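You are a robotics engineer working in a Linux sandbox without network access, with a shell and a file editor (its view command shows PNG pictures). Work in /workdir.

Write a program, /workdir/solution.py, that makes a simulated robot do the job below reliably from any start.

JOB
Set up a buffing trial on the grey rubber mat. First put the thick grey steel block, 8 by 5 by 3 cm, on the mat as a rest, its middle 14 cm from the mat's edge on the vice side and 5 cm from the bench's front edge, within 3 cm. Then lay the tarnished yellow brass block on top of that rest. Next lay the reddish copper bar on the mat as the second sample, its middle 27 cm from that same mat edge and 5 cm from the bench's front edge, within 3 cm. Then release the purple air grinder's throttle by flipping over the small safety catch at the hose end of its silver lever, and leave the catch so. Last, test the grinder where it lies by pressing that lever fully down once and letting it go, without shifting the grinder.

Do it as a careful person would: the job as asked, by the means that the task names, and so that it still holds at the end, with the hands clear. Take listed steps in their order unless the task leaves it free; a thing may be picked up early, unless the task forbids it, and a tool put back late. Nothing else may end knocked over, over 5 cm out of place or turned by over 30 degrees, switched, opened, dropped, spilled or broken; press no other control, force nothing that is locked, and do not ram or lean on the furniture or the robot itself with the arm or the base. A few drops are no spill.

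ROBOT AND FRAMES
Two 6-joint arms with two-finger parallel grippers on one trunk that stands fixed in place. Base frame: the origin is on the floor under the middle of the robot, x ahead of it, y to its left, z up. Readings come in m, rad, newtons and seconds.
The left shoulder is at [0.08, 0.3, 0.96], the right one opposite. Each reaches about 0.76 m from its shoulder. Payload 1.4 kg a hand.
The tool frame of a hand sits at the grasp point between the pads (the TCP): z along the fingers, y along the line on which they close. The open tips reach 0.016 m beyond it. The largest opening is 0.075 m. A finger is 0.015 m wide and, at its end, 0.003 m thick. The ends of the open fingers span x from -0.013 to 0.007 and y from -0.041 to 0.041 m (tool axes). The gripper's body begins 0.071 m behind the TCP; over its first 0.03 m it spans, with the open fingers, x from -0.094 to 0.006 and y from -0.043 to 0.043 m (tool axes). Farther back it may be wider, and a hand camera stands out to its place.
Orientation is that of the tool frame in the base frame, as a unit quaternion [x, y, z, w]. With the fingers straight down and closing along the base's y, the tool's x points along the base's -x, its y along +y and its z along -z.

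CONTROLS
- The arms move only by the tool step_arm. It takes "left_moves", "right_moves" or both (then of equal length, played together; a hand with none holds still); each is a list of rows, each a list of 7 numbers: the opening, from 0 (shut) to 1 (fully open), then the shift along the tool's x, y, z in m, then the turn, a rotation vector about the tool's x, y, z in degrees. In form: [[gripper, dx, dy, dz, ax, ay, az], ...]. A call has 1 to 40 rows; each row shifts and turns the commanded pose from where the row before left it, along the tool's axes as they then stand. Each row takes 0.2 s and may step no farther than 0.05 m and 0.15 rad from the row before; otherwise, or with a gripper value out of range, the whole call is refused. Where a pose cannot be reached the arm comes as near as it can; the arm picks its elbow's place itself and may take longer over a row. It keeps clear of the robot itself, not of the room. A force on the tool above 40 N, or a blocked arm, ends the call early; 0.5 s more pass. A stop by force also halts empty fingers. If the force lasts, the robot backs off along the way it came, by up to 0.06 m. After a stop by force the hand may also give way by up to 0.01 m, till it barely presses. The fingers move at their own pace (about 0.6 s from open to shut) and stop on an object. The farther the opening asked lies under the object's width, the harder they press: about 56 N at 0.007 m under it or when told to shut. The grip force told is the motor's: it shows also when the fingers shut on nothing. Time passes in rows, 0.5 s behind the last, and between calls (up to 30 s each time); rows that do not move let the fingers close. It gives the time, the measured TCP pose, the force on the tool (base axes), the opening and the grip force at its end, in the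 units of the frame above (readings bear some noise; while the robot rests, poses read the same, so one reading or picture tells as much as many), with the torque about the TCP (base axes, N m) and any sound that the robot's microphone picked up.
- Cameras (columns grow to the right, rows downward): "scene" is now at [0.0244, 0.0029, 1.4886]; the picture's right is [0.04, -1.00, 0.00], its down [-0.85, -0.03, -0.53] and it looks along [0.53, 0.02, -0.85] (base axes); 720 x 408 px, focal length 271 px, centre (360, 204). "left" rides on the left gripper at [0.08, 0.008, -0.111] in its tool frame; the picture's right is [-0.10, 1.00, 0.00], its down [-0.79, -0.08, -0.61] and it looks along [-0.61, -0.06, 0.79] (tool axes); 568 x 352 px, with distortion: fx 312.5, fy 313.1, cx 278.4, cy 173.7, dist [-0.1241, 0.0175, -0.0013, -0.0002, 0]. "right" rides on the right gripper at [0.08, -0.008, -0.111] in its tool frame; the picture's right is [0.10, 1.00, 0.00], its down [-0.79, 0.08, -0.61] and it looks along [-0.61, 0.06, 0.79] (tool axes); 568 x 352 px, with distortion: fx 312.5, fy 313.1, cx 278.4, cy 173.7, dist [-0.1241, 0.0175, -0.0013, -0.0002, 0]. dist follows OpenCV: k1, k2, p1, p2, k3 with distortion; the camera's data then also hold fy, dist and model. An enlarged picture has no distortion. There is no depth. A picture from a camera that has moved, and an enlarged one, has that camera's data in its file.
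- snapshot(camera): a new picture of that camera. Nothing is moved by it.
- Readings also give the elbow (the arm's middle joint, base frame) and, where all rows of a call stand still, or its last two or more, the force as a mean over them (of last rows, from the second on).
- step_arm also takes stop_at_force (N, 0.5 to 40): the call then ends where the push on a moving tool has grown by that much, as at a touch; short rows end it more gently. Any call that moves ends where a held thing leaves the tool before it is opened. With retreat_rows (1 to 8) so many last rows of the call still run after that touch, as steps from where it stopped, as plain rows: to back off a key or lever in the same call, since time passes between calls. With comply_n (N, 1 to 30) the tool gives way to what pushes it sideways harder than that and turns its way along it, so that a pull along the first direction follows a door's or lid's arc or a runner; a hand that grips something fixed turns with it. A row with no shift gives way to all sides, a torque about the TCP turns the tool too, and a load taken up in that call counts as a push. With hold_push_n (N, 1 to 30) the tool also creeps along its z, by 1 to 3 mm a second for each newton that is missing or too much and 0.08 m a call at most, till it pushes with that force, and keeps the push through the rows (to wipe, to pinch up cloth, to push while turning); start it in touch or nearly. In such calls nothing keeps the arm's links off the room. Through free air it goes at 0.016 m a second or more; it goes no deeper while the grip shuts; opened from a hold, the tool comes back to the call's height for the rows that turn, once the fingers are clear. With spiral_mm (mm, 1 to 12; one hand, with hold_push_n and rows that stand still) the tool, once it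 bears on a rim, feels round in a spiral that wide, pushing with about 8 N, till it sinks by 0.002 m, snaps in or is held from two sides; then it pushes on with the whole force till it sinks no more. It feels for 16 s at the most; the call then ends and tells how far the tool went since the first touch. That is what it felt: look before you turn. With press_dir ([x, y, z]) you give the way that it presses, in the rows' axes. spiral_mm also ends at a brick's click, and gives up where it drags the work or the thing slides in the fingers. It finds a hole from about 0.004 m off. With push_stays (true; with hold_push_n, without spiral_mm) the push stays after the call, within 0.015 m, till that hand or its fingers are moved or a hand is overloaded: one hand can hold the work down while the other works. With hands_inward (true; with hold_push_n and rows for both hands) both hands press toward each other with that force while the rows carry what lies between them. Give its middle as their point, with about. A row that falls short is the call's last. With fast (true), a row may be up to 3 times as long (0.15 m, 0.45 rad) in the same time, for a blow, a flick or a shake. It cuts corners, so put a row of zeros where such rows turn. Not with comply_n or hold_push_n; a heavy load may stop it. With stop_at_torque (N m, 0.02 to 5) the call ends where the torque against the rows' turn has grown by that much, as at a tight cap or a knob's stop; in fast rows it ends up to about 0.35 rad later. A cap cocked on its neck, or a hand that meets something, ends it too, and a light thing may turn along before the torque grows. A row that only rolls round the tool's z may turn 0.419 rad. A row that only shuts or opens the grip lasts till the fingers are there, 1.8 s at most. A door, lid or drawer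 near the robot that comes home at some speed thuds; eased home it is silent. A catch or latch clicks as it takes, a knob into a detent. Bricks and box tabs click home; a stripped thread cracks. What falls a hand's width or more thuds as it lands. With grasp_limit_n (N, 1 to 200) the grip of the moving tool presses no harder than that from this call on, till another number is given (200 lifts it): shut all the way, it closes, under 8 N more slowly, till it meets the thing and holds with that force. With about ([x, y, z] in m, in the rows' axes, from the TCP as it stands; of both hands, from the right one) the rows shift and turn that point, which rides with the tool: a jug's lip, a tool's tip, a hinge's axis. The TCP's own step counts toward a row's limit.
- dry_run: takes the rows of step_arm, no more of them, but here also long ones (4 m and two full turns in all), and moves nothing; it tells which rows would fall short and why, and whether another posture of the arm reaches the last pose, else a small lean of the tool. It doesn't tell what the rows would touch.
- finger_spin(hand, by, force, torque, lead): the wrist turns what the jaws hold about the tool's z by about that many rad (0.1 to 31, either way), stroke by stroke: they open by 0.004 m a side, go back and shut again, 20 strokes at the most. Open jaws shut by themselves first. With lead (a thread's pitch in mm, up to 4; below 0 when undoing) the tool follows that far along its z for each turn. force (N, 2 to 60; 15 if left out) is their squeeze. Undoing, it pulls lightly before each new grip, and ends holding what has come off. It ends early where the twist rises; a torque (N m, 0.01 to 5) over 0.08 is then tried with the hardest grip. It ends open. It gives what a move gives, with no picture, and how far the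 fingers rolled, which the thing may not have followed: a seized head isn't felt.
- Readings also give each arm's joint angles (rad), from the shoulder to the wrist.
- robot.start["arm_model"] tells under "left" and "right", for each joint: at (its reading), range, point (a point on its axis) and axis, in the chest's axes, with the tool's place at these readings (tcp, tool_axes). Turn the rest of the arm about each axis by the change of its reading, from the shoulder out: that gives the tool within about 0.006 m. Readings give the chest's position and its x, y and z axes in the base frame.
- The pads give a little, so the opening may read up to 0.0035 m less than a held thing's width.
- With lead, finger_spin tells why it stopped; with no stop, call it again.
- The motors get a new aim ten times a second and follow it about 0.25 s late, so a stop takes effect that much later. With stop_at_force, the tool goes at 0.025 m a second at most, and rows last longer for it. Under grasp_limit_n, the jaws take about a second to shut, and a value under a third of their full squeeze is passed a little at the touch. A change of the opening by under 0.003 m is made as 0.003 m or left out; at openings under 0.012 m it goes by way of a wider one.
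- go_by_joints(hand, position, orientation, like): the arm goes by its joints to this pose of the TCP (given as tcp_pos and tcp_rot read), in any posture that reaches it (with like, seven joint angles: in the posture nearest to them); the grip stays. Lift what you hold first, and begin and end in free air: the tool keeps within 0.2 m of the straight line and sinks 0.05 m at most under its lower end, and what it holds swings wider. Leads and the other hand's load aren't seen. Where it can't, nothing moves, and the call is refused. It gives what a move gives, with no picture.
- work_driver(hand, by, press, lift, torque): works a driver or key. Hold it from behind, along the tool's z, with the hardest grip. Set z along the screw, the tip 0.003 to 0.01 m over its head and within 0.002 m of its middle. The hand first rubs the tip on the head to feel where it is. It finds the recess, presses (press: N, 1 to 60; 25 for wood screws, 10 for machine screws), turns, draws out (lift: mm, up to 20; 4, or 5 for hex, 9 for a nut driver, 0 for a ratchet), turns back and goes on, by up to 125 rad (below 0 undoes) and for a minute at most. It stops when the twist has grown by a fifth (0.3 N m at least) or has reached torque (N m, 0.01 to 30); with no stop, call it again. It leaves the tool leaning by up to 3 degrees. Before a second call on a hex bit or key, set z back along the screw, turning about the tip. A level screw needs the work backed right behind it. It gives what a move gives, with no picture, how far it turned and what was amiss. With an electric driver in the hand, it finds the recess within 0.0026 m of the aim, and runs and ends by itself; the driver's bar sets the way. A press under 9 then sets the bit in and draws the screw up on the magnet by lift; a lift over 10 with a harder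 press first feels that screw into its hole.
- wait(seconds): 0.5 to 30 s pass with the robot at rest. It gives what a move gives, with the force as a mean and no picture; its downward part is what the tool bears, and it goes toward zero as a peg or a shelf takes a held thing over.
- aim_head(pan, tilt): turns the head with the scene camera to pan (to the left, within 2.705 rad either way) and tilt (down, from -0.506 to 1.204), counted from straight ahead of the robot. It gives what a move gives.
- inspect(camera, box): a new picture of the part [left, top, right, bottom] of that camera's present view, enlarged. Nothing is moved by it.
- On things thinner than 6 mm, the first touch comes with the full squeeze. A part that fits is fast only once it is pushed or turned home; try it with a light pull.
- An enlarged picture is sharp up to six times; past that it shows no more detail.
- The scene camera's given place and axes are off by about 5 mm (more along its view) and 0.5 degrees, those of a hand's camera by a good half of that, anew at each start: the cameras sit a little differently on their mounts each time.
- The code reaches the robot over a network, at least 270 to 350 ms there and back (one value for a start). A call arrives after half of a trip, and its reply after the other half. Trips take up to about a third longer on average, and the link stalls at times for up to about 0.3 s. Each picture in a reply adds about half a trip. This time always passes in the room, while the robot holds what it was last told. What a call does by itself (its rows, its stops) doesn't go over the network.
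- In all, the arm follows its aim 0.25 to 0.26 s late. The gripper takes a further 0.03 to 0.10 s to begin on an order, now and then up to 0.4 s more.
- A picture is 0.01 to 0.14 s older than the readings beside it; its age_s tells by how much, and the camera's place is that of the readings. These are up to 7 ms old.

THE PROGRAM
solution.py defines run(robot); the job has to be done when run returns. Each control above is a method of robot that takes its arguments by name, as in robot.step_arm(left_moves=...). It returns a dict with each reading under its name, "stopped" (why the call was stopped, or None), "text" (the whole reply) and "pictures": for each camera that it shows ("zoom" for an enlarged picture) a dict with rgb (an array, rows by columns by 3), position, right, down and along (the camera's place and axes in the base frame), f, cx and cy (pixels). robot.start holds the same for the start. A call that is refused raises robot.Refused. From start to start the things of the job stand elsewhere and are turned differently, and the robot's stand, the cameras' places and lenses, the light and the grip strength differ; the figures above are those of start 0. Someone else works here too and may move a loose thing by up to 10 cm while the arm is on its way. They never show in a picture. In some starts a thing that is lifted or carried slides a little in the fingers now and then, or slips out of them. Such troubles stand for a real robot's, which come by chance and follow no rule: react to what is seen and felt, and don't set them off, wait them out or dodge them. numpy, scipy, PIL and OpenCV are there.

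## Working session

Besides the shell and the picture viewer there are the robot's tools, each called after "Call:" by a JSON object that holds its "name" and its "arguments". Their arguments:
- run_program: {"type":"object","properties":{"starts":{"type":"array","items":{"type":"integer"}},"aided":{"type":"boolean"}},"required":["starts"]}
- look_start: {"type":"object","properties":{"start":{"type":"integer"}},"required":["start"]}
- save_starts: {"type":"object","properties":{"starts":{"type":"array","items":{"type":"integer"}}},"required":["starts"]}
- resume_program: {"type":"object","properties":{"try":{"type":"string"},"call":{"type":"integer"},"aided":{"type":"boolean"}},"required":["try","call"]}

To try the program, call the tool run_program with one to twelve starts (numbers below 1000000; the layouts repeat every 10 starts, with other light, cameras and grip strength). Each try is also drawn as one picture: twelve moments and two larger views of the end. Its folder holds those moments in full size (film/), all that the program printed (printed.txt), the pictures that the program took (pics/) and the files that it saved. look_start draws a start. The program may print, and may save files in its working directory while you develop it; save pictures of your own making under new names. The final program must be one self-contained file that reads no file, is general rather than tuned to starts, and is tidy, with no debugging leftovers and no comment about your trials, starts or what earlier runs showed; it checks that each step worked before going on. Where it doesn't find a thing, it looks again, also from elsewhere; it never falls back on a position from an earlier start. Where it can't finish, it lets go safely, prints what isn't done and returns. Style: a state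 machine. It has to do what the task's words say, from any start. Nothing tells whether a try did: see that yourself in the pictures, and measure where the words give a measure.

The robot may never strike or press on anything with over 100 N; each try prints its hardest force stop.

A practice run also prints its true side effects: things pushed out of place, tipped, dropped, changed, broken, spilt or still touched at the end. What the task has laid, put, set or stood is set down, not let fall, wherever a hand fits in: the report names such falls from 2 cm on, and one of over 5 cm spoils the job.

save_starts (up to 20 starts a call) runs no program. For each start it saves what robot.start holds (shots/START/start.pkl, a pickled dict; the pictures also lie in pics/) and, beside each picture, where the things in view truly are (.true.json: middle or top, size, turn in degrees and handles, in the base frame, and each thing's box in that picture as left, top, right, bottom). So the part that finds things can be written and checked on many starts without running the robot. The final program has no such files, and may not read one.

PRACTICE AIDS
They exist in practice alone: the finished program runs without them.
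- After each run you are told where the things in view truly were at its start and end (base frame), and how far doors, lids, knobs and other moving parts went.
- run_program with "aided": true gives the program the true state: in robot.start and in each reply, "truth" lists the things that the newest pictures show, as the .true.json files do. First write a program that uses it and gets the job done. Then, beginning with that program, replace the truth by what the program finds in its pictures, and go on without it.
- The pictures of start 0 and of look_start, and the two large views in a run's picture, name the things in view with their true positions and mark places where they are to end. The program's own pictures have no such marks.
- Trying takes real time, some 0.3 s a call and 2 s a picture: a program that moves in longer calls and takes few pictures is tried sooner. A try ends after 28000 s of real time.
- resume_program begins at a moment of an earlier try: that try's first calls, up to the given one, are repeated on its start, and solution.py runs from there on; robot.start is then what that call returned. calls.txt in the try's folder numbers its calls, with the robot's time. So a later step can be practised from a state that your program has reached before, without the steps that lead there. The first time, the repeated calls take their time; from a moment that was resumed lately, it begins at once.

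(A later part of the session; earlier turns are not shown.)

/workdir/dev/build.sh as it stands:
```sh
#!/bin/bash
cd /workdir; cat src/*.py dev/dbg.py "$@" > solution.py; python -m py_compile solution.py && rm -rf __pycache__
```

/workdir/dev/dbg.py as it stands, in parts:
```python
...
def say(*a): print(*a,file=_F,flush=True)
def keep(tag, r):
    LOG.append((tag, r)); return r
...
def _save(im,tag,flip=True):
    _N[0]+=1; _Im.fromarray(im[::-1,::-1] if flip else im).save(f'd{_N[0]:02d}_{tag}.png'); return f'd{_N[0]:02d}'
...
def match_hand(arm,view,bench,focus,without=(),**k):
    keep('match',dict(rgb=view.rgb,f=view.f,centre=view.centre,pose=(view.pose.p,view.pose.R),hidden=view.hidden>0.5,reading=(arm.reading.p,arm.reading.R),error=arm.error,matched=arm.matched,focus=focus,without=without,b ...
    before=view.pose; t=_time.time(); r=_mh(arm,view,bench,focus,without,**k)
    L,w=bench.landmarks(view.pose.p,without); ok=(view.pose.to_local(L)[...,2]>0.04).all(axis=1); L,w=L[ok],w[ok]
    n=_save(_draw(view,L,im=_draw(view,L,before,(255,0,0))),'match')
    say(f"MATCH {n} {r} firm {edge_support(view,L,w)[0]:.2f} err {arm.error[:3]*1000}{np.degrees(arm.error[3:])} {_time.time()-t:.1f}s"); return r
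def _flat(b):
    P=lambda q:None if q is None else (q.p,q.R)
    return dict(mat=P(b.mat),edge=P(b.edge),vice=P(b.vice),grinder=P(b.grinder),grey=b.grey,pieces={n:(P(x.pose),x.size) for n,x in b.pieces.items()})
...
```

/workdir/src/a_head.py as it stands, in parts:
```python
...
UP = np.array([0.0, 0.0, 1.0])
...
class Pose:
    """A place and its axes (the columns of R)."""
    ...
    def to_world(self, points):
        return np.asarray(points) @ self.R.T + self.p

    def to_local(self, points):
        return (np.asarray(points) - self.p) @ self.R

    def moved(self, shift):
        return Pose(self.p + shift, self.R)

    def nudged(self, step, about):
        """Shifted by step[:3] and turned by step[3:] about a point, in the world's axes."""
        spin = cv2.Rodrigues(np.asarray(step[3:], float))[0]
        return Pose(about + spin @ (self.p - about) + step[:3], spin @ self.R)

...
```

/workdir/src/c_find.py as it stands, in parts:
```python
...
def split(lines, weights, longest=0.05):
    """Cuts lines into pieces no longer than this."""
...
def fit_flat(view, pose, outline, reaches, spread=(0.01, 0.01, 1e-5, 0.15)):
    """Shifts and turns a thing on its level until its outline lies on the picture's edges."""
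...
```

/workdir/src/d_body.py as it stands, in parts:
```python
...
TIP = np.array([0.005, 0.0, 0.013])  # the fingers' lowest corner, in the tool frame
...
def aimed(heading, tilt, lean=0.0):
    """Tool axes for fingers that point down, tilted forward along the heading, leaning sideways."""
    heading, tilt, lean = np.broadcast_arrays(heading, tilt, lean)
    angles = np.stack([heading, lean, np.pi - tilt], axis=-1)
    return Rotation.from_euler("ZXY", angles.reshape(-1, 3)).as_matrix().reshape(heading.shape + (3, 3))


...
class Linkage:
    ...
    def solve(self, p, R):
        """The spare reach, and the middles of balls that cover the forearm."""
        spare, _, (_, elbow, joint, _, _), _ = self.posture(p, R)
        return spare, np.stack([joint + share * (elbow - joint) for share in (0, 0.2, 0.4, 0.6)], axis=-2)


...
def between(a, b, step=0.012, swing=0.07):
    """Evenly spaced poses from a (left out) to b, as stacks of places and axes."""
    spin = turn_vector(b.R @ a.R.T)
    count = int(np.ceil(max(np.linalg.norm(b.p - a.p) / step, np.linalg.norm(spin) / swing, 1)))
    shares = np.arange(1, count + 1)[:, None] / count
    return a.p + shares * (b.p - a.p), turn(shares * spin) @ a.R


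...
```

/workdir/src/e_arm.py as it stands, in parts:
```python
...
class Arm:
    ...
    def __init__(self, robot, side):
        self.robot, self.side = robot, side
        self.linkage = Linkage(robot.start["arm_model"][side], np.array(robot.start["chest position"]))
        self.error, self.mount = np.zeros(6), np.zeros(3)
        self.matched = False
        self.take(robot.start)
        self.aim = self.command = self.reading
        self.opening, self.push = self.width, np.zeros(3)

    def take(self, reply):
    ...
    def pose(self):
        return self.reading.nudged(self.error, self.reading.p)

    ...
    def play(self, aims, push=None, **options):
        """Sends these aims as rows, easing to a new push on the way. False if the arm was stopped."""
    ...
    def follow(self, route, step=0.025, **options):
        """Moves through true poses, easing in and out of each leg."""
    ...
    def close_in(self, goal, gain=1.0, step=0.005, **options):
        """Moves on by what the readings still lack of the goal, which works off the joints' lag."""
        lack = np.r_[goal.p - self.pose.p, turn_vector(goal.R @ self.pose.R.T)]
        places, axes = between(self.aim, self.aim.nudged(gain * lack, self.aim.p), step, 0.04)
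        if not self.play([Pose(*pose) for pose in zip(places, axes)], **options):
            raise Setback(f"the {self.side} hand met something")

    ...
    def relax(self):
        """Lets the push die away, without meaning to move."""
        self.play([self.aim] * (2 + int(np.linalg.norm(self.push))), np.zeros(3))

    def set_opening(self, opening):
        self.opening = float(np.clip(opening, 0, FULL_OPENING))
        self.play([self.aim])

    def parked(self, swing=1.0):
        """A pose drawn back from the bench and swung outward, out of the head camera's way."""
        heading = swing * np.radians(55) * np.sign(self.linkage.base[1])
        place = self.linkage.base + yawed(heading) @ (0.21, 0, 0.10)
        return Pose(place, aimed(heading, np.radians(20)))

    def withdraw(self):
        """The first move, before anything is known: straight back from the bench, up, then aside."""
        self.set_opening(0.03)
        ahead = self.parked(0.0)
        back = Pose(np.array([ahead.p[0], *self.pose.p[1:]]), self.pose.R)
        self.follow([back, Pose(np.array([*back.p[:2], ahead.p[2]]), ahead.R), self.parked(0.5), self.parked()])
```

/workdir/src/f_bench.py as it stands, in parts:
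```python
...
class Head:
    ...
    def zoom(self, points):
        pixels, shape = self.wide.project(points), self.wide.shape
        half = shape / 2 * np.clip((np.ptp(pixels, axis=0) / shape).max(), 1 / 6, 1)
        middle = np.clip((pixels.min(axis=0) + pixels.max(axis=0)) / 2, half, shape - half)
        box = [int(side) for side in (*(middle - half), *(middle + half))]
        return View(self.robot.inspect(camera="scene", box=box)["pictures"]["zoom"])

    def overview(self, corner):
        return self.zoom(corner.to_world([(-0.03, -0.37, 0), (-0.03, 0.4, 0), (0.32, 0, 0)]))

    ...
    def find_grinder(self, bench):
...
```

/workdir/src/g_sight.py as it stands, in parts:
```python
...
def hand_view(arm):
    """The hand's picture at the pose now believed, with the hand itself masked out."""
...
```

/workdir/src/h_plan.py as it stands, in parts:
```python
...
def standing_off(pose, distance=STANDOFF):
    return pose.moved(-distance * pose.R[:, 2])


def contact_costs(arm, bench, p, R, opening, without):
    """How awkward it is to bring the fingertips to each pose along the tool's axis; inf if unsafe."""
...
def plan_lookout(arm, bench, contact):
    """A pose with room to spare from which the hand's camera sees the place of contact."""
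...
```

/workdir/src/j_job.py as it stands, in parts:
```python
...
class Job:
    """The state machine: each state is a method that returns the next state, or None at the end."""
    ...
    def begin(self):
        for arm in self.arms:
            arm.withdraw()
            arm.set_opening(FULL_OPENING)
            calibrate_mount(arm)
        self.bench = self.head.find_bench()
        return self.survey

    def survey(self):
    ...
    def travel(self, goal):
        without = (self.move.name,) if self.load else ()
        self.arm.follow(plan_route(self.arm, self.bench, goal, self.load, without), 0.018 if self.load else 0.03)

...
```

Call:
{"name": "run_program", "arguments": {"starts": [2], "aided": true}}

```text
start 2: the program ran to its end; ended at 133 s after 74 calls; force stops 0; side effects: mat is still touched; picture: runs/012_start2/film.png
truly, at the start (base frame, m): rough steel block middle [0.511, 0.207, 0.895], turned -173.0 degrees; rubber bench mat top [0.525, -0.16, 0.888], turned -90.0 degrees; tarnished brass block middle [0.606, 0.208, 0.89], turned -180.0 degrees; tarnished copper bar middle [0.568, 0.281, 0.888], turned 0.0 degrees; throttle lever middle [0.601, 0.001, 0.942], turned to -0.0 degrees (shut 0.0, open 10.0); vice jaw middle [0.418, 0.438, 0.955], slid to -0.0004 (shut -0.036, open 0.07); vice handle middle [0.324, 0.438, 0.933], turned to -39.4 degrees (shut 0.0, open 360.0); vice tommy bar middle [0.321, 0.48, 0.882], slid to -0.0 (shut 0.0, open 0.132); air hose coupler middle [0.58, -0.097, 0.908], turned -12.0 degrees; fine buffing disc middle [0.635, 0.157, 0.909], turned -12.0 degrees; grinder spindle middle [0.631, 0.136, 0.909], turned to 0.0 degrees (shut 0.0, open 360.0); rubber bench mat middle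 [0.681, -0.244, 0.884], turned -91.0 degrees; coupler locking sleeve middle [0.584, -0.076, 0.908], slid to -0.0 (shut 0.0, open 0.005); lamp power switch middle [0.429, 0.0, 0.767], turned to 14.0 degrees (shut -14.0, open 14.0); air die grinder middle [0.602, 0.007, 0.912], turned -12.0 degrees; stainless rag can middle [0.75, 0.34, 0.971], turned -90.0 degrees
truly, at the end (base frame, m): rough steel block middle [0.511, 0.207, 0.895], turned -173.0 degrees; tarnished brass block middle [0.606, 0.208, 0.89], turned -180.0 degrees; tarnished copper bar middle [0.568, 0.281, 0.888], turned 0.0 degrees; throttle safety catch middle [0.593, -0.037, 0.948], turned to -0.0 degrees (shut 0.0, open 65.0); throttle lever middle [0.601, 0.001, 0.942], turned to -0.0 degrees (shut 0.0, open 10.0); air hose coupler middle [0.58, -0.097, 0.908], turned -12.0 degrees; coupler locking sleeve middle [0.584, -0.076, 0.908], slid to -0.0 (shut 0.0, open 0.005); vice handle middle [0.324, 0.438, 0.933], turned to -39.4 degrees (shut 0.0, open 360.0); rubber bench mat middle [0.681, -0.245, 0.884], turned -91.0 degrees; air die grinder middle [0.602, 0.007, 0.912], turned -12.0 degrees; lamp power switch middle [0.429, 0.0, 0.767], turned to 14.0 degrees (shut -14.0, open 14.0); vice tommy bar middle [0.321, 0.48, 0.882], slid to -0.0 (shut 0.0, open 0.132); aluminium workpiece middle [0.43, 0.435, 1.023], turned -90.0 degrees; vice jaw middle [0.418, 0.438, 0.955], slid to -0.0004 (shut -0.036, open 0.07); broad file middle [0.785, -0.357, 0.896], turned -88.0 degrees; grinder spindle middle [0.631, 0.136, 0.909], turned to 0.0 degrees (shut 0.0, open 360.0)
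truly, parts that move: throttle lever turns from 0 (shut) to 10 (open) degrees: -0 at the start, -0 to -0 on the way, -0 at the end; vice jaw slides from -36 (shut) to 70 (open) mm: -0.4 at the start, -0.4 to -0.4 on the way, -0.4 at the end; vice handle turns from 0 (shut) to 360 (open) degrees: -39.4 at the start, -39.4 to -39.4 on the way, -39.4 at the end; vice tommy bar slides from 0 (shut) to 132 (open) mm: -0 at the start, -0 to -0 on the way, -0 at the end; grinder spindle turns from 0 (shut) to 360 (open) degrees: 0 at the start, 0 to 0 on the way, 0 at the end; coupler locking sleeve slides from 0 (shut) to 5 (open) mm: -0 at the start, -0 to -0 on the way, -0 at the end; lamp power switch turns from -14 (shut) to 14 (open) degrees: 14 at the start, 14 to 14 on the way, 14 at the end; throttle safety catch turns from 0 (shut) to 65 (open) degrees: -0 at the start, -0 to -0 on the way, -0 at the end
```

```bash
cd /workdir && grep -v "^ t" runs/012_start2/log.txt | cut -c1-330 | tail -n +4
```

```text
start t41.4 p[-3.1 -3.8  1.4] lag[-3.1 -3.8  1.4][ 0.1  0.4 -0.7] dq[ 400.  389.    0. 1515.  468. 1866.  293.] F[-8.2 -4.2 -3.3]
up5 t43.0 p[-0.  -1.9 20.8] lag[-0.  -1.9  0.8][ 0.4 -0.1 -0.6] dq[  1.   2.   0. -75.  63.   0.   0.] F[-3.6 -2.1 -2.8]
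down5 t44.6 p[ 0.5 -1.4  6.3] lag[ 0.5 -1.4  6.3][ 0.3 -0.4 -0.5] dq[  2.   3.   0.  57. -65.   0.  -2.] F[-0.6 -1.   1.5]
up5 t46.3 p[-0.  -1.5 19. ] lag[-0.  -1.5 -1. ][ 0.2 -0.1 -0.5] dq[  0.  -1.   0. -52.  59.   0.   0.] F[-4.3 -1.7 -3.8]
down5 t47.9 p[-0.5 -1.   4. ] lag[-0.5 -1.   4. ][ 0.2 -0.3 -0.5] dq[  0.   1.   0.  59. -64.   0.   0.] F[ 2.7 -0.5  3.4]
up2 t50.7 p[-0.5 -1.1 17.6] lag[-0.5 -1.1 -2.4][ 0.2  0.1 -0.4] dq[  2.  -1.   0. -55.  63.   0.   0.] F[-2.4 -1.1 -3.1]
down2 t53.6 p[ 0.3 -0.7  4.9] lag[ 0.3 -0.7  4.9][ 0.3 -0.3 -0.4] dq[  0.   1.   0.  52. -60.   0.   0.] F[-2.  -0.5  1.3]
up10 t54.8 p[-0.5 -0.7 18.1] lag[-0.5 -0.7 -1.9][ 0.1 -0.  -0.3] dq[  0.   0.   0. -54.  61.   0.   0.] F[-2.4 -2.2 -1.9]
down10 t56.1 p[ 0.3 -0.6  5.1] lag[ 0.3 -0.6  5.1][ 0.3 -0.3 -0.4] dq[  0.   0.   0.  54. -62.   0.   0.] F[0.7 0.5 2.3]
s+ t57.1 p[ 0.2 -0.5  5.1] lag[ 0.2 -0.5  3.1][ 0.3 -0.3 -0.4] dq[0. 0. 0. 0. 1. 0. 0.] F[-0.8 -0.8  0.6]
s+ t58.1 p[ 0.3 -0.9  5.3] lag[ 0.3 -0.9  1.3][ 0.3 -0.3 -0.4] dq[-2.  0.  0.  0.  0.  0. -1.] F[-1.6 -1.1 -0.4]
s+ t59.1 p[-0.3 -1.   5.4] lag[-0.3 -1.  -0.6][ 0.2 -0.  -0.4] dq[ 2.  0.  0. -4.  5.  0.  1.] F[-4.7 -2.5 -1.5]
s+ t60.1 p[-0.2 -0.3  7.8] lag[-0.2 -0.3 -0.2][ 0.2 -0.2 -0.4] dq[ 0.  0.  0. -6.  7.  0.  0.] F[-3.5 -2.3 -4.4]
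s+ t61.1 p[ 0.3 -1.3  9.5] lag[ 0.3 -1.3 -0.5][ 0.2 -0.2 -0.5] dq[-2.  0.  0. -9.  7.  0. -1.] F[-5.9 -2.6 -2.8]
s+ t62.1 p[-0.7 -1.1  9.4] lag[-0.7 -1.1 -2.6][ 0.2 -0.  -0.4] dq[ 0.  0.  0. -2.  6.  0.  0.] F[-3.4 -1.3 -1.6]
s+ t63.1 p[ 0.3 -0.8 12.6] lag[ 0.3 -0.8 -1.4][ 0.2 -0.2 -0.4] dq[  0.   0.   0. -10.   8.   0.   0.] F[-3.5 -0.7 -2.6]
s- t64.1 p[ 0.3 -0.9 12.7] lag[ 0.3 -0.9  0.7][ 0.2 -0.2 -0.4] dq[0. 0. 0. 0. 0. 0. 0.] F[1.1 0.2 0.6]
s- t65.2 p[ 0.5 -0.8 12.7] lag[ 0.5 -0.8  2.7][ 0.2 -0.2 -0.4] dq[ 0.  0.  0.  0. -1.  0.  0.] F[2.5 1.3 1.9]
s- t66.2 p[ 0.4 -0.4 12.1] lag[ 0.4 -0.4  4.1][ 0.3 -0.3 -0.4] dq[ 2.  0.  0.  1. -4.  0.  0.] F[1.6 0.8 1.3]
s- t67.2 p[ 0.6 -0.2 10.8] lag[ 0.6 -0.2  4.8][ 0.2 -0.3 -0.3] dq[ 0.  0.  0.  6. -5.  0.  0.] F[0.5 0.4 3.6]
s- t68.2 p[ 0.2 -0.5  8.3] lag[ 0.2 -0.5  4.3][ 0.2 -0.3 -0.5] dq[  0.   0.   0.  12. -11.   0.   0.] F[3.8 3.1 2.7]
s- t69.3 p[-0.   0.   6.7] lag[-0.   0.   4.7][ 0.3 -0.3 -0.4] dq[ 0.  0.  0.  5. -7.  0.  1.] F[5.6 1.5 2.1]
s- t70.3 p[-0.2 -0.3  5.5] lag[-0.2 -0.3  5.5][ 0.2 -0.2 -0.4] dq[ 0.  0.  0.  3. -1.  0. -1.] F[1.  0.6 2.2]
still t71.4 p[-0.2 -0.3  5.4] lag[-0.2 -0.3  5.4][ 0.2 -0.2 -0.4] dq[0. 0. 0. 2. 0. 0. 0.] F[0.6 0.1 1.1]
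updown t73.8 p[ 0.3 -0.2  5. ] lag[ 0.3 -0.2  5. ][ 0.3 -0.4 -0.4] dq[ 0.  0.  0.  2. -7.  0.  0.] F[2.  0.8 2. ]
lat t75.4 p[ 1.1 11.5  2.6] lag[-1.3 -0.5  2.6][ 0.2 -0.3  0.2] dq[ 23.  23.   0. -23.   3.   8.   8.] F[-4.7 -3.  -2.1]
lat t77.1 p[ 4.8 22.8  3.4] lag[-0.  -1.2  3.4][ 0.2 -0.4  0.2] dq[ 19.  33.   0. -50.  23.  16.  16.] F[-8.7 -6.2 -3.6]
lat t78.7 p[ 7.6 34.7  3.5] lag[ 0.4 -1.3  3.5][ 0.3 -0.4  0.2] dq[ 21.  32.   0. -49.  21.  14.  16.] F[-3.7 -2.9 -1.7]
back t80.3 p[ 0.3  1.4 -4.1] lag[ 0.3  1.4 -4.1][-0.3  0.6 -0.4] dq[-58. -67.   0. 118. -44. -31. -37.] F[1.  1.5 0.6]
dither t82.3 p[-0.2  0.9 -5. ] lag[-0.2  0.9 -5. ][-0.3  0.5 -0.4] dq[-2. -3.  0.  9. -7.  0.  0.] F[1.1 0.1 0.2]
updown-2 t84.9 p[-0.   0.6 -4. ] lag[-0.   0.6 -2. ][-0.2  0.3 -0.5] dq[ 0. -2.  0.  2. -1. -2. -2.] F[3.6 2.4 1.2]
updown-2 t87.6 p[-0.4  0.5 -4.4] lag[-0.4  0.5 -0.4][-0.2  0.3 -0.5] dq[ 0. -3.  0.  7. -6.  0.  0.] F[3.3 2.2 0.6]
backforth t90.0 p[-1.6  1.2 -1.8] lag[-1.6  1.2  2.2][ 0.2 -0.5 -0.4] dq[  2. -16.   0.  19. -19.   0.   2.] F[-6.3 -1.4 -2.5]
side t92.5 p[-0.6 -0.5 -0.4] lag[-0.6 -0.5  3.6][ 0.2 -0.5  0.2] dq[ -7.   0.   0.  -3.   2. -12. -12.] F[-5.9 -2.5 -1.4]
low t97.7 p[0. 0. 0.] lag[ 2.3  0.6 10. ][ 0.4 -1.1 -0.3] dq[ -23.  -19.    0.  338. -335.   -7.  -10.] F[-0.2  0.6  2.6]
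f2 t99.0 p[-0.3  1.2 -0.2] lag[ 8.4  3.8 12.5][ 0.8 -2.8 -0.1] dq[ 4.  0.  0.  2. -4.  2. -2.] F[-4.  -1.8  1.1]
f4 t100.3 p[-0.3 -0.9 -0.9] lag[17.5  4.5 24. ][ 1.7 -5.2 -0.4] dq[-5.  2.  0. -2.  4. -6.  0.] F[-3.4 -1.2  2.5]
f6 t101.5 p[-0.9 -0.4 -1.4] lag[26.3  8.  35.2][ 2.3 -7.7 -0.6] dq[1. 0. 0. 0. 5. 2. 0.] F[-1.9 -1.   4.7]
f8 t102.8 p[-0.8  0.2 -1.9] lag[36.3 11.7 45.9][  3.3 -10.7  -0.8] dq[ 0.  0.  0.  4. -9.  0.  2.] F[4.2 1.6 8.7]
f10 t104.0 p[-1.3 -0.9 -2.6] lag[46.  13.8 55.8][  4.  -13.2  -1. ] dq[-1.  1.  0.  1.  2.  0. -2.] F[2.5 0.7 9. ]
f12 t105.3 p[-2.2 -1.3 -3.9] lag[55.6 16.7 64.6][  4.7 -15.4  -1. ] dq[ 0.  0.  0. -1. 10.  0.  0.] F[ 0.9  0.5 10.7]
f14 t106.5 p[-3.3 -2.1 -4.7] lag[65.3 19.4 73.3][  5.2 -17.8  -1. ] dq[ 1.  2.  0. -2.  6.  4. -2.] F[-1.6 -1.1 11.2]
f16 t107.7 p[-3.8 -1.8 -5.4] lag[75.8 23.3 81.5][  5.9 -20.5  -1.3] dq[0. 0. 0. 2. 1. 0. 2.] F[ 0.1 -0.2 15.2]
f18 t109.4 p[ 4.7 -1.3  4.5] lag[0. 0. 0.][0. 0. 0.] dq[  0.  -9.   0.   3. -50.  15.   0.] F[-0.3  0.3  1.1] stopped in row 2 (right hand): the arm was blocked (hand on something outside); the commanded pose is now the measured one
low t114.7 p[-9.9 -3.4 -0.7] lag[-7.6 -2.8  6.3][-0.7  1.7  0.1] dq[  0.  -7.   0. -19. 108. -24.  -4.] F[-0.8 -0.2  8.8]
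dir [-0.6 -0.2 -0.8] [-4.2 -1.2 -6. ]
hp5 t117.6 p[-2.2 -0.2 -0.8] lag[0.1 0.4 6.2][ 0.6 -1.5  0. ] dq[  0.   0.   0.  37. -96.   0.   0.] F[0.9 1.3 5.1]
hp10 t120.5 p[-1.8  1.2 -2.4] lag[0.5 1.8 4.6][ 3.  -7.9 -0.1] dq[   4.  -35.    0.  138. -223.    7.    2.] F[2.7 0.  6.7]
hp15 t123.8 p[2.1 3.2 4.1] lag[ 4.4  3.8 11.1][  6.7 -17.5  -0.9] dq[   7.  -17.    0.  148. -306.   17.    9.] F[ 0.2 -0.5  0.7] stopped in row 10 (right hand): the arm was blocked (hand on something outside); the commanded pose is now the measured one
hp15 t126.6 p[ 4.5  8.1 -4.2] lag[6.8 8.7 2.8][  9.8 -24.6  -0.7] dq[   9.   61.    0.  105. -302.    5.    2.] F[ 0.3 -0.8  6.8]
wait t129.4 p[ 6.   9.5 -5.2] lag[ 8.3 10.1  1.8][ 10.9 -27.1  -0.8] dq[  1.  26.   0.  26. -99.   4.   3.] F[ 0.1 -1.1  8.4]
up t131.1 p[-4.7  5.1 -3.8] lag[ -2.4   5.7 -16.8][  9.8 -24.6  -0.8] dq[  2. -56.   0.  16.  89.   2.   0.] F[3.5 0.2 3.6]
up t132.8 p[-18.9  -0.4  -2.4] lag[-16.6   0.2 -35.4][  8.3 -21.   -0.8] dq[  0. -69.   0.  13. 122.   0.   0.] F[3.  1.  0.9]
```

```bash
cd /workdir && cat > /tmp/exp.py <<'E'
def tipped(g,x,z,R,y=0.0):
    return Pose(g.to_world((x,y,z))-R@TIP,R)
def shot(arm,tag):
    v=hand_view(arm); keep(tag,dict(rgb=v.rgb,f=v.f,centre=v.centre,pose=(v.pose.p,v.pose.R),hand=(arm.pose.p,arm.pose.R),hidden=v.hidden>0.5)); _save(v.rgb,tag)
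def headshot(job,tag):
    v=job.head.zoom(job.bench.grinder.to_world([(-0.09,0,0.02),(0.04,0,0.02)])); _save(v.rgb,tag,False); keep(tag,dict(rgb=v.rgb,f=v.f,centre=v.centre,pose=(v.pose.p,v.pose.R),bench=_flat(job.bench)))
def state(arm,g):
    T={x['name']:x for x in arm.reply.get('truth') or []}
    txt=[l for l in arm.reply['text'].split('\n') if not l.startswith(('left_','right_','clock','chest','head','left joints','right joints','pictures','stops so'))]
    say('   tip',g.to_local(arm.pose.to_world(TIP))*1000,'push',g.R.T@arm.push,'F',g.R.T@arm.force,[x.get('now',x.get('centre')) for k,x in T.items() if 'catch' in k or 'lever' in k or 'die' in k],*txt)
def best_pose(arm,b,x,z,skew,y=0):
    g=b.grinder
    H,Tl=np.array(list(itertools.product(np.radians(np.arange(-45,66,5)),np.radians(np.arange(35,66,3))))).T
    R=aimed(g.yaw-np.pi/2+H,Tl); p=g.to_world((x,y,z))-R@TIP
    c=contact_costs(arm,b,p,R,0.0,('grinder',))+((H-skew[0])/skew[1])**2+((Tl-0.7)/0.3)**2
    k=c.argmin(); say('POSE',arm.side,np.degrees(H[k]),np.degrees(Tl[k]),c[k]); return Pose(p[k],R[k])
def come(job,arm,contact,focus):
    b=job.bench; job.arm=arm; arm.set_opening(0)
    job.travel(plan_lookout(arm,b,contact))
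    match_hand(arm,hand_view(arm),b,focus)
    job.travel(standing_off(contact,0.04).moved(0.015*UP))
    v=hand_view(arm); match_hand(arm,v,b,focus)
    gg,firm,seen=fit_flat(v,b.grinder,grinder_outline,(4,3,2),(0.004,0.004,0.003,0.02))
    say('GFIT',b.grinder.to_local(gg.p)*1000,np.degrees(gg.yaw-b.grinder.yaw),firm,seen)
    arm.close_in(contact.moved(0.018*UP)); arm.close_in(contact.moved(0.008*UP))
def experiment(robot):
    job=Job(robot); job.begin(); job.head.survey(job.bench); b=job.bench; g=b.grinder
    headshot(job,'upright')
    left,right=job.arms
    start=best_pose(right,b,-0.082,0.043,(0.15,0.2),-0.002); R=start.R
    come(job,right,start,g.to_world((-0.06,0,0.03))); arm=right; state(arm,g)
    arm.close_in(start); state(arm,g)
    arm.close_in(start.moved(0.006*g.R[:,0]),step=0.003); state(arm,g); shot(arm,'c0')
    arm.close_in(start.moved(0.016*g.R[:,0]),step=0.003); state(arm,g); shot(arm,'c1')
    f=2; last=-0.072; still=0
    for it in range(24):
        x,y,z=g.to_local(arm.pose.to_world(TIP))
        still=still+1 if x-last<0.001 else 0
        if x>-0.046 or f>=14 or (x>-0.056 and still>=2): break
        if x-last<0.003: f+=1
        dip=np.radians(np.interp(f,(2,6),(20,35))+np.interp(x,(-0.066,-0.05),(0,12))); last=x
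        arm.play([Pose(arm.reading.p,arm.aim.R)]*2,g.R@(f*np.cos(dip),0,-f*np.sin(dip))); state(arm,g)
        if it%3==2: shot(arm,'c')
    shot(arm,'cend')
    arm.aim=Pose(arm.reading.p,arm.aim.R); arm.relax(); state(arm,g)
    arm.follow([arm.pose.moved(g.R@(-0.008,0,0.015))],0.005); arm.follow([standing_off(arm.pose,0.05).moved(0.01*UP)],0.012); state(arm,g); shot(arm,'after')
    job.travel(arm.parked()); arm.matched=False
    headshot(job,'flipped')
    b.overview=job.head.overview(b.mat); g2=job.head.find_grinder(b); say('MOVED',g.to_local(g2.p)*1000,np.degrees(g2.yaw-g.yaw)); g=b.grinder=g2
    arm=right; start=best_pose(arm,b,0.015,0.043,(0.7,0.4))
    come(job,arm,start,g.to_world((0.015,0,0.03))); state(arm,g)
    arm.close_in(start.moved(-0.002*UP),step=0.003); state(arm,g); shot(arm,'p0')
    f=0
    for it in range(10):
        f+=1.4
        ok=arm.play([Pose(arm.reading.p,arm.aim.R)]*2,-f*UP); state(arm,g)
        if not ok: break
        if it%4==3: shot(arm,'p')
    arm.relax(); state(arm,g)
    arm.follow([arm.pose.moved(0.03*UP)],0.005); state(arm,g); shot(arm,'pend')
    arm.follow([standing_off(arm.pose,0.05).moved(0.01*UP)],0.012)
    job.travel(arm.parked()); headshot(job,'end')
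E
python - <<'E'
import re
s=open('/workdir/src/e_arm.py').read()
s=s.replace("""                self.aim = self.command = self.reading
                return False""","""                self.aim = self.command = self.reading
                self.push = np.zeros(3)
                return False""")
open('/workdir/src/e_arm.py','w').write(s)
E
dev/build.sh /tmp/exp.py
```

```text
(no output)
```

Call:
{"name": "run_program", "arguments": {"starts": [2], "aided": true}}

```text
start 2: the program ran to its end; ended at 83 s after 52 calls; force stops 0; side effects: none; picture: runs/013_start2/film.png
truly, at the start (base frame, m): rough steel block middle [0.511, 0.207, 0.895], turned -173.0 degrees; rubber bench mat top [0.525, -0.16, 0.888], turned -90.0 degrees; tarnished brass block middle [0.606, 0.208, 0.89], turned -180.0 degrees; tarnished copper bar middle [0.568, 0.281, 0.888], turned 0.0 degrees; throttle lever middle [0.601, 0.001, 0.942], turned to -0.0 degrees (shut 0.0, open 10.0); vice jaw middle [0.418, 0.438, 0.955], slid to -0.0004 (shut -0.036, open 0.07); vice handle middle [0.324, 0.438, 0.933], turned to -39.4 degrees (shut 0.0, open 360.0); vice tommy bar middle [0.321, 0.48, 0.882], slid to -0.0 (shut 0.0, open 0.132); air hose coupler middle [0.58, -0.097, 0.908], turned -12.0 degrees; fine buffing disc middle [0.635, 0.157, 0.909], turned -12.0 degrees; grinder spindle middle [0.631, 0.136, 0.909], turned to 0.0 degrees (shut 0.0, open 360.0); rubber bench mat middle [0.681, -0.244, 0.884], turned -91.0 degrees; coupler locking sleeve middle [0.584, -0.076, 0.908], slid to -0.0 (shut 0.0, open 0.005); lamp power switch middle [0.429, 0.0, 0.767], turned to 14.0 degrees (shut -14.0, open 14.0); air die grinder middle [0.602, 0.007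, 0.912], turned -12.0 degrees; stainless rag can middle [0.75, 0.34, 0.971], turned -90.0 degrees
truly, at the end (base frame, m): rough steel block middle [0.511, 0.207, 0.895], turned -173.0 degrees; rubber bench mat top [0.525, -0.16, 0.888], turned -90.0 degrees; tarnished brass block middle [0.606, 0.208, 0.89], turned -180.0 degrees; tarnished copper bar middle [0.568, 0.281, 0.888], turned 0.0 degrees; throttle safety catch middle [0.554, -0.015, 0.933], turned to 65.0 degrees (shut 0.0, open 65.0); throttle lever middle [0.561, 0.01, 0.932], turned to -0.0 degrees (shut 0.0, open 10.0); vice handle middle [0.324, 0.438, 0.933], turned to -39.4 degrees (shut 0.0, open 360.0); vice tommy bar middle [0.321, 0.48, 0.882], slid to -0.0 (shut 0.0, open 0.132); aluminium workpiece middle [0.43, 0.435, 1.023], turned -90.0 degrees; vice jaw middle [0.418, 0.438, 0.955], slid to -0.0004 (shut -0.036, open 0.07)
truly, parts that move: throttle lever turns from 0 (shut) to 10 (open) degrees: -0 at the start, -0 to -0 on the way, -0 at the end; vice jaw slides from -36 (shut) to 70 (open) mm: -0.4 at the start, -0.4 to -0.4 on the way, -0.4 at the end; vice handle turns from 0 (shut) to 360 (open) degrees: -39.4 at the start, -39.4 to -39.4 on the way, -39.4 at the end; vice tommy bar slides from 0 (shut) to 132 (open) mm: -0 at the start, -0 to -0 on the way, -0 at the end; grinder spindle turns from 0 (shut) to 360 (open) degrees: 0 at the start, 0 to 1.1 on the way, 1.1 at the end; coupler locking sleeve slides from 0 (shut) to 5 (open) mm: -0 at the start, -0 to -0 on the way, -0 at the end; lamp power switch turns from -14 (shut) to 14 (open) degrees: 14 at the start, 14 to 14 on the way, 14 at the end; throttle safety catch turns from 0 (shut) to 65 (open) degrees: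 -0 at the start, -0 to 65 on the way, 65 at the end
EXCEPTION 
    b.overview=job.head.overview(b.mat); g2=job.head.find_grinder(b); say('MOVED',g.to_local(g2.p)*1000,np.degrees(g2.yaw-g.yaw)); g=b.grinder=g2
                                                                                             ^^^^
AttributeError: 'NoneType' object has no attribute 'p'
```

```bash
cd /workdir && grep -v "^ t" runs/013_start2/log.txt | cut -c1-250 | tail -n +4
```

```text
POSE right 10.0 47.0 0.17586030487736268
MATCH d05 True firm 0.95 err [-9.6  3.1 -2.6][-1.8 -1.4 -1.3] 0.8s
MATCH d06 True firm 0.94 err [-13.5   6.3   0.7][-2.4 -1.1 -1.2] 0.2s
GFIT [ 0.6 -1.1 -0.8] 0.10773096616505916 0.9443492913646871 0.5686131118948772
   tip [-80.5  -3.1  52.5] push [0. 0. 0.] F [ 2.7 -3.2  2.6] [-0.0, -0.0, [0.602, 0.007, 0.912]]
   tip [-81.6  -2.5  37. ] push [0. 0. 0.] F [ 6.1 -5.7  2. ] [-0.0, -0.0, [0.602, 0.007, 0.912]]
   tip [-77.9  -3.3  42.4] push [0. 0. 0.] F [-2.6  4.2 -2.6] [-0.0, -0.0, [0.602, 0.007, 0.912]]
   tip [-68.2  -3.9  50.1] push [0. 0. 0.] F [-7.7  5.1 -2.8] [0.2, -0.0, [0.602, 0.007, 0.913]]
   tip [-67.2  -3.1  50.4] push [ 1.9 -0.  -0.7] F [-0.9 -0.4  1.1] [0.3, -0.0, [0.602, 0.007, 0.913]]
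   tip [-66.8  -2.8  50.2] push [ 2.7 -0.  -1.2] F [-6.8  3.3 -0.5] [0.4, -0.0, [0.602, 0.007, 0.913]]
   tip [-65.9  -2.5  50. ] push [ 3.5  0.  -1.8] F [-5.   2.2  1.4] [0.6, -0.0, [0.602, 0.007, 0.913]]
   tip [-65.5  -2.   49.8] push [ 4.3 -0.  -2.6] F [-8.9  4.2 -0.8] [0.8, -0.0, [0.602, 0.007, 0.913]]
   tip [-65.2  -1.7  49.6] push [ 4.9 -0.  -3.5] F [-5.7  0.7  3.4] [1.2, -0.0, [0.602, 0.007, 0.913]]
   tip [-64.4  -1.2  49.4] push [ 5.7 -0.  -4.1] F [-7.2  1.6  3.1] [1.6, -0.0, [0.602, 0.007, 0.913]]
   tip [-64.1  -0.9  49.1] push [ 6.5 -0.  -4.7] F [-8.1  1.5  3.3] [2.0, -0.0, [0.602, 0.007, 0.913]]
   tip [-49.    7.6  48.9] push [ 7.2 -0.  -5.3] F [-4.3  0.5  4. ] [39.4, -0.0, [0.599, 0.007, 0.913]]
   tip [-21.2  30.7  25.6] push [ 6.1  0.  -6.6] F [ 3.9 -4.   3.5] [65.0, -0.0, [0.585, 0.01, 0.912]] heard: click
   tip [-20.2  31.2  24.7] push [0. 0. 0.] F [-4.5  4.3 -1.7] [65.0, -0.0, [0.583, 0.011, 0.911]]
   tip [-28.9  66.2  68.5] push [0. 0. 0.] F [ 5.4 -5.2  1.5] [65.0, -0.0, [0.583, 0.011, 0.911]]
Traceback (most recent call last):
  File "solution.py", line 1537, in run
    try: globals().get('experiment',_run)(robot)
         ~~~~~~~~~~~~~~~~~~~~~~~~~~~~~~~~^^^^^^^
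  File "solution.py", line 1588, in experiment
    b.overview=job.head.overview(b.mat); g2=job.head.find_grinder(b); say('MOVED',g.to_local(g2.p)*1000,np.degrees(g2.yaw-g.yaw)); g=b.grinder=g2
                                                                                             ^^^^
AttributeError: 'NoneType' object has no attribute 'p'
```

```bash
cd /workdir && cat > /tmp/exp.py <<'E'
def experiment(robot):
    job=Job(robot)
    rng=np.random.default_rng(1)
    for arm in job.arms: arm.withdraw()
    for arm in job.arms[::-1]:
        arm.set_opening(0); sg=np.sign(arm.linkage.base[1])
        def rnd(far):
            while 1:
                r=far+rng.uniform(-0.02,0.02); az=-sg*rng.uniform(0.2,0.6)
                p=arm.linkage.base+np.array([r*np.cos(az),r*np.sin(az),rng.uniform(0.03,0.06)]); R=aimed(az+rng.uniform(-0.5,0.5),np.radians(rng.uniform(35,55)))
                if arm.solve(p,R)[0]>0.035: return Pose(p,R)
        arm.follow([arm.parked(0.0).moved(0.03*UP),arm.parked(-0.4).moved(0.03*UP)])
        for far in (0.36,0.44,0.5,0.56):
            c=rnd(far); arm.follow([c])
            for k in range(12):
                g=c.nudged(np.r_[rng.uniform(-0.018,0.018,3),rng.uniform(-0.04,0.04,3)],c.p); last=arm.command
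                P,R=between(last,g,0.005,0.02); arm.play([Pose(*x) for x in zip(P,R)])
                keep('move',dict(side=arm.side,a=(last.p,last.R),b=(g.p,g.R),m=(arm.reading.p,arm.reading.R),q=arm.reply[arm.side+'_joint angles'],F=arm.force))
        arm.follow([arm.parked(-0.4).moved(0.03*UP),arm.parked(0.0),arm.parked()])
E
dev/build.sh /tmp/exp.py
```

```text
(no output)
```

Call:
{"name": "run_program", "arguments": {"starts": [2,15,21], "aided": true}}

```text
start 2: the program ran to its end; ended at 234 s after 114 calls; force stops 0; side effects: none; picture: runs/014_start2/film.png
truly, at the start (base frame, m): rough steel block middle [0.511, 0.207, 0.895], turned -173.0 degrees; rubber bench mat top [0.525, -0.16, 0.888], turned -90.0 degrees; tarnished brass block middle [0.606, 0.208, 0.89], turned -180.0 degrees; tarnished copper bar middle [0.568, 0.281, 0.888], turned 0.0 degrees; throttle lever middle [0.601, 0.001, 0.942], turned to -0.0 degrees (shut 0.0, open 10.0); vice jaw middle [0.418, 0.438, 0.955], slid to -0.0004 (shut -0.036, open 0.07); vice handle middle [0.324, 0.438, 0.933], turned to -39.4 degrees (shut 0.0, open 360.0); vice tommy bar middle [0.321, 0.48, 0.882], slid to -0.0 (shut 0.0, open 0.132); air hose coupler middle [0.58, -0.097, 0.908], turned -12.0 degrees; fine buffing disc middle [0.635, 0.157, 0.909], turned -12.0 degrees; grinder spindle middle [0.631, 0.136, 0.909], turned to 0.0 degrees (shut 0.0, open 360.0); rubber bench mat middle [0.681, -0.244, 0.884], turned -91.0 degrees; coupler locking sleeve middle [0.584, -0.076, 0.908], slid to -0.0 (shut 0.0, open 0.005); lamp power switch middle [0.429, 0.0, 0.767], turned to 14.0 degrees (shut -14.0, open 14.0); air die grinder middle [0.602, 0.007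, 0.912], turned -12.0 degrees; stainless rag can middle [0.75, 0.34, 0.971], turned -90.0 degrees
truly, at the end (base frame, m): rough steel block middle [0.511, 0.207, 0.895], turned -173.0 degrees; rubber bench mat top [0.525, -0.16, 0.888], turned -90.0 degrees; tarnished brass block middle [0.606, 0.208, 0.89], turned -180.0 degrees; tarnished copper bar middle [0.568, 0.281, 0.888], turned 0.0 degrees; throttle lever middle [0.601, 0.001, 0.942], turned to -0.0 degrees (shut 0.0, open 10.0); vice handle middle [0.324, 0.438, 0.933], turned to -39.4 degrees (shut 0.0, open 360.0); vice tommy bar middle [0.321, 0.48, 0.882], slid to -0.0 (shut 0.0, open 0.132); aluminium workpiece middle [0.43, 0.435, 1.023], turned -90.0 degrees; vice jaw middle [0.418, 0.438, 0.955], slid to -0.0004 (shut -0.036, open 0.07)
truly, parts that move: throttle lever turns from 0 (shut) to 10 (open) degrees: -0 at the start, -0 to -0 on the way, -0 at the end; vice jaw slides from -36 (shut) to 70 (open) mm: -0.4 at the start, -0.4 to -0.4 on the way, -0.4 at the end; vice handle turns from 0 (shut) to 360 (open) degrees: -39.4 at the start, -39.4 to -39.4 on the way, -39.4 at the end; vice tommy bar slides from 0 (shut) to 132 (open) mm: -0 at the start, -0 to -0 on the way, -0 at the end; grinder spindle turns from 0 (shut) to 360 (open) degrees: 0 at the start, 0 to 0 on the way, 0 at the end; coupler locking sleeve slides from 0 (shut) to 5 (open) mm: -0 at the start, -0 to -0 on the way, -0 at the end; lamp power switch turns from -14 (shut) to 14 (open) degrees: 14 at the start, 14 to 14 on the way, 14 at the end

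start 15: the program ran to its end; ended at 237 s after 114 calls; force stops 0; side effects: none; picture: runs/014_start15/film.png
truly, at the start (base frame, m): rough steel block middle [0.54, 0.121, 0.895], turned -142.0 degrees; rubber bench mat top [0.575, -0.26, 0.888], turned -90.0 degrees; tarnished brass block middle [0.645, 0.107, 0.89], turned -25.0 degrees; tarnished copper bar middle [0.578, 0.218, 0.888], turned 0.0 degrees; throttle safety catch middle [0.643, -0.137, 0.948], turned to -0.0 degrees (shut 0.0, open 65.0); throttle lever middle [0.651, -0.099, 0.942], turned to -0.0 degrees (shut 0.0, open 10.0); vice handle middle [0.374, 0.338, 0.933], turned to -39.4 degrees (shut 0.0, open 360.0); vice tommy bar middle [0.371, 0.38, 0.882], slid to -0.0 (shut 0.0, open 0.132); lamp power switch middle [0.479, -0.1, 0.767], turned to 14.0 degrees (shut -14.0, open 14.0); air hose coupler middle [0.63, -0.197, 0.908], turned -12.0 degrees; coupler locking sleeve middle [0.634, -0.176, 0.908], slid to -0.0 (shut 0.0, open 0.005); vice jaw middle [0.468, 0.338, 0.955], slid to -0.0004 (shut -0.036, open 0.07); aluminium workpiece middle [0.48, 0.335, 1.023], turned -90.0 degrees; rubber bench mat middle [0.731, -0.344, 0.884], turned -91.0 degrees; air die grinder middle [0.652, -0.093, 0.912], turned -12.0 degrees; grinder spindle middle [0.681, 0.036, 0.909], turned to 0.0 degrees (shut 0.0, open 360.0)
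truly, at the end (base frame, m): rough steel block middle [0.54, 0.121, 0.895], turned -142.0 degrees; rubber bench mat top [0.575, -0.26, 0.888], turned -90.0 degrees; tarnished brass block middle [0.645, 0.107, 0.89], turned -25.0 degrees; tarnished copper bar middle [0.578, 0.218, 0.888], turned 0.0 degrees; throttle safety catch middle [0.643, -0.137, 0.948], turned to -0.0 degrees (shut 0.0, open 65.0); throttle lever middle [0.651, -0.099, 0.942], turned to -0.0 degrees (shut 0.0, open 10.0); vice handle middle [0.374, 0.338, 0.933], turned to -39.4 degrees (shut 0.0, open 360.0); vice tommy bar middle [0.371, 0.38, 0.882], slid to -0.0 (shut 0.0, open 0.132); aluminium workpiece middle [0.48, 0.335, 1.023], turned -90.0 degrees; vice jaw middle [0.468, 0.338, 0.955], slid to -0.0004 (shut -0.036, open 0.07)
truly, parts that move: throttle safety catch turns from 0 (shut) to 65 (open) degrees: -0 at the start, -0 to -0 on the way, -0 at the end; throttle lever turns from 0 (shut) to 10 (open) degrees: -0 at the start, -0 to -0 on the way, -0 at the end; vice handle turns from 0 (shut) to 360 (open) degrees: -39.4 at the start, -39.4 to -39.4 on the way, -39.4 at the end; vice tommy bar slides from 0 (shut) to 132 (open) mm: -0 at the start, -0 to -0 on the way, -0 at the end; lamp power switch turns from -14 (shut) to 14 (open) degrees: 14 at the start, 14 to 14 on the way, 14 at the end; coupler locking sleeve slides from 0 (shut) to 5 (open) mm: -0 at the start, -0 to -0 on the way, -0 at the end; vice jaw slides from -36 (shut) to 70 (open) mm: -0.4 at the start, -0.4 to -0.4 on the way, -0.4 at the end; grinder spindle turns from 0 (shut) to 360 (open) degrees: 0 at the start, 0 to 0 on the way, 0 at the end

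start 21: the program ran to its end; ended at 235 s after 114 calls; force stops 0; side effects: none; picture: runs/014_start21/film.png
truly, at the start (base frame, m): rough steel block middle [0.488, 0.159, 0.895], turned -40.0 degrees; rubber bench mat top [0.525, -0.21, 0.888], turned -90.0 degrees; tarnished brass block middle [0.622, 0.182, 0.89], turned 45.0 degrees; tarnished copper bar middle [0.588, 0.26, 0.888], turned 0.0 degrees; throttle lever middle [0.601, -0.049, 0.942], turned to -0.0 degrees (shut 0.0, open 10.0); vice jaw middle [0.418, 0.388, 0.955], slid to -0.0004 (shut -0.036, open 0.07); vice handle middle [0.324, 0.388, 0.933], turned to -39.4 degrees (shut 0.0, open 360.0); air hose coupler middle [0.58, -0.147, 0.908], turned -12.0 degrees; coupler locking sleeve middle [0.584, -0.126, 0.908], slid to -0.0 (shut 0.0, open 0.005); fine buffing disc middle [0.635, 0.107, 0.909], turned -12.0 degrees; lamp power switch middle [0.429, -0.05, 0.767], turned to 14.0 degrees (shut -14.0, open 14.0); grinder spindle middle [0.631, 0.086, 0.909], turned to 0.0 degrees (shut 0.0, open 360.0); rubber bench mat middle [0.681, -0.294, 0.884], turned -91.0 degrees; air die grinder middle [0.602, -0.043, 0.912], turned -12.0 degrees; steel bushing middle [0.725, 0.088, 0.888], turned -90.0 degrees; stainless rag can middle [0.75, 0.29, 0.971], turned -90.0 degrees
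truly, at the end (base frame, m): rough steel block middle [0.488, 0.159, 0.895], turned -40.0 degrees; rubber bench mat top [0.525, -0.21, 0.888], turned -90.0 degrees; tarnished brass block middle [0.622, 0.182, 0.89], turned 45.0 degrees; tarnished copper bar middle [0.588, 0.26, 0.888], turned 0.0 degrees; throttle lever middle [0.601, -0.049, 0.942], turned to -0.0 degrees (shut 0.0, open 10.0); vice handle middle [0.324, 0.388, 0.933], turned to -39.4 degrees (shut 0.0, open 360.0); vice tommy bar middle [0.321, 0.43, 0.882], slid to -0.0 (shut 0.0, open 0.132); aluminium workpiece middle [0.43, 0.385, 1.023], turned -90.0 degrees; vice jaw middle [0.418, 0.388, 0.955], slid to -0.0004 (shut -0.036, open 0.07)
truly, parts that move: throttle lever turns from 0 (shut) to 10 (open) degrees: -0 at the start, -0 to -0 on the way, -0 at the end; vice jaw slides from -36 (shut) to 70 (open) mm: -0.4 at the start, -0.4 to -0.4 on the way, -0.4 at the end; vice handle turns from 0 (shut) to 360 (open) degrees: -39.4 at the start, -39.4 to -39.4 on the way, -39.4 at the end; coupler locking sleeve slides from 0 (shut) to 5 (open) mm: -0 at the start, -0 to -0 on the way, -0 at the end; lamp power switch turns from -14 (shut) to 14 (open) degrees: 14 at the start, 14 to 14 on the way, 14 at the end; grinder spindle turns from 0 (shut) to 360 (open) degrees: 0 at the start, 0 to 0 on the way, 0 at the end; vice tommy bar slides from 0 (shut) to 132 (open) mm: -0 at the start, -0 to -0 on the way, -0 at the end
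```

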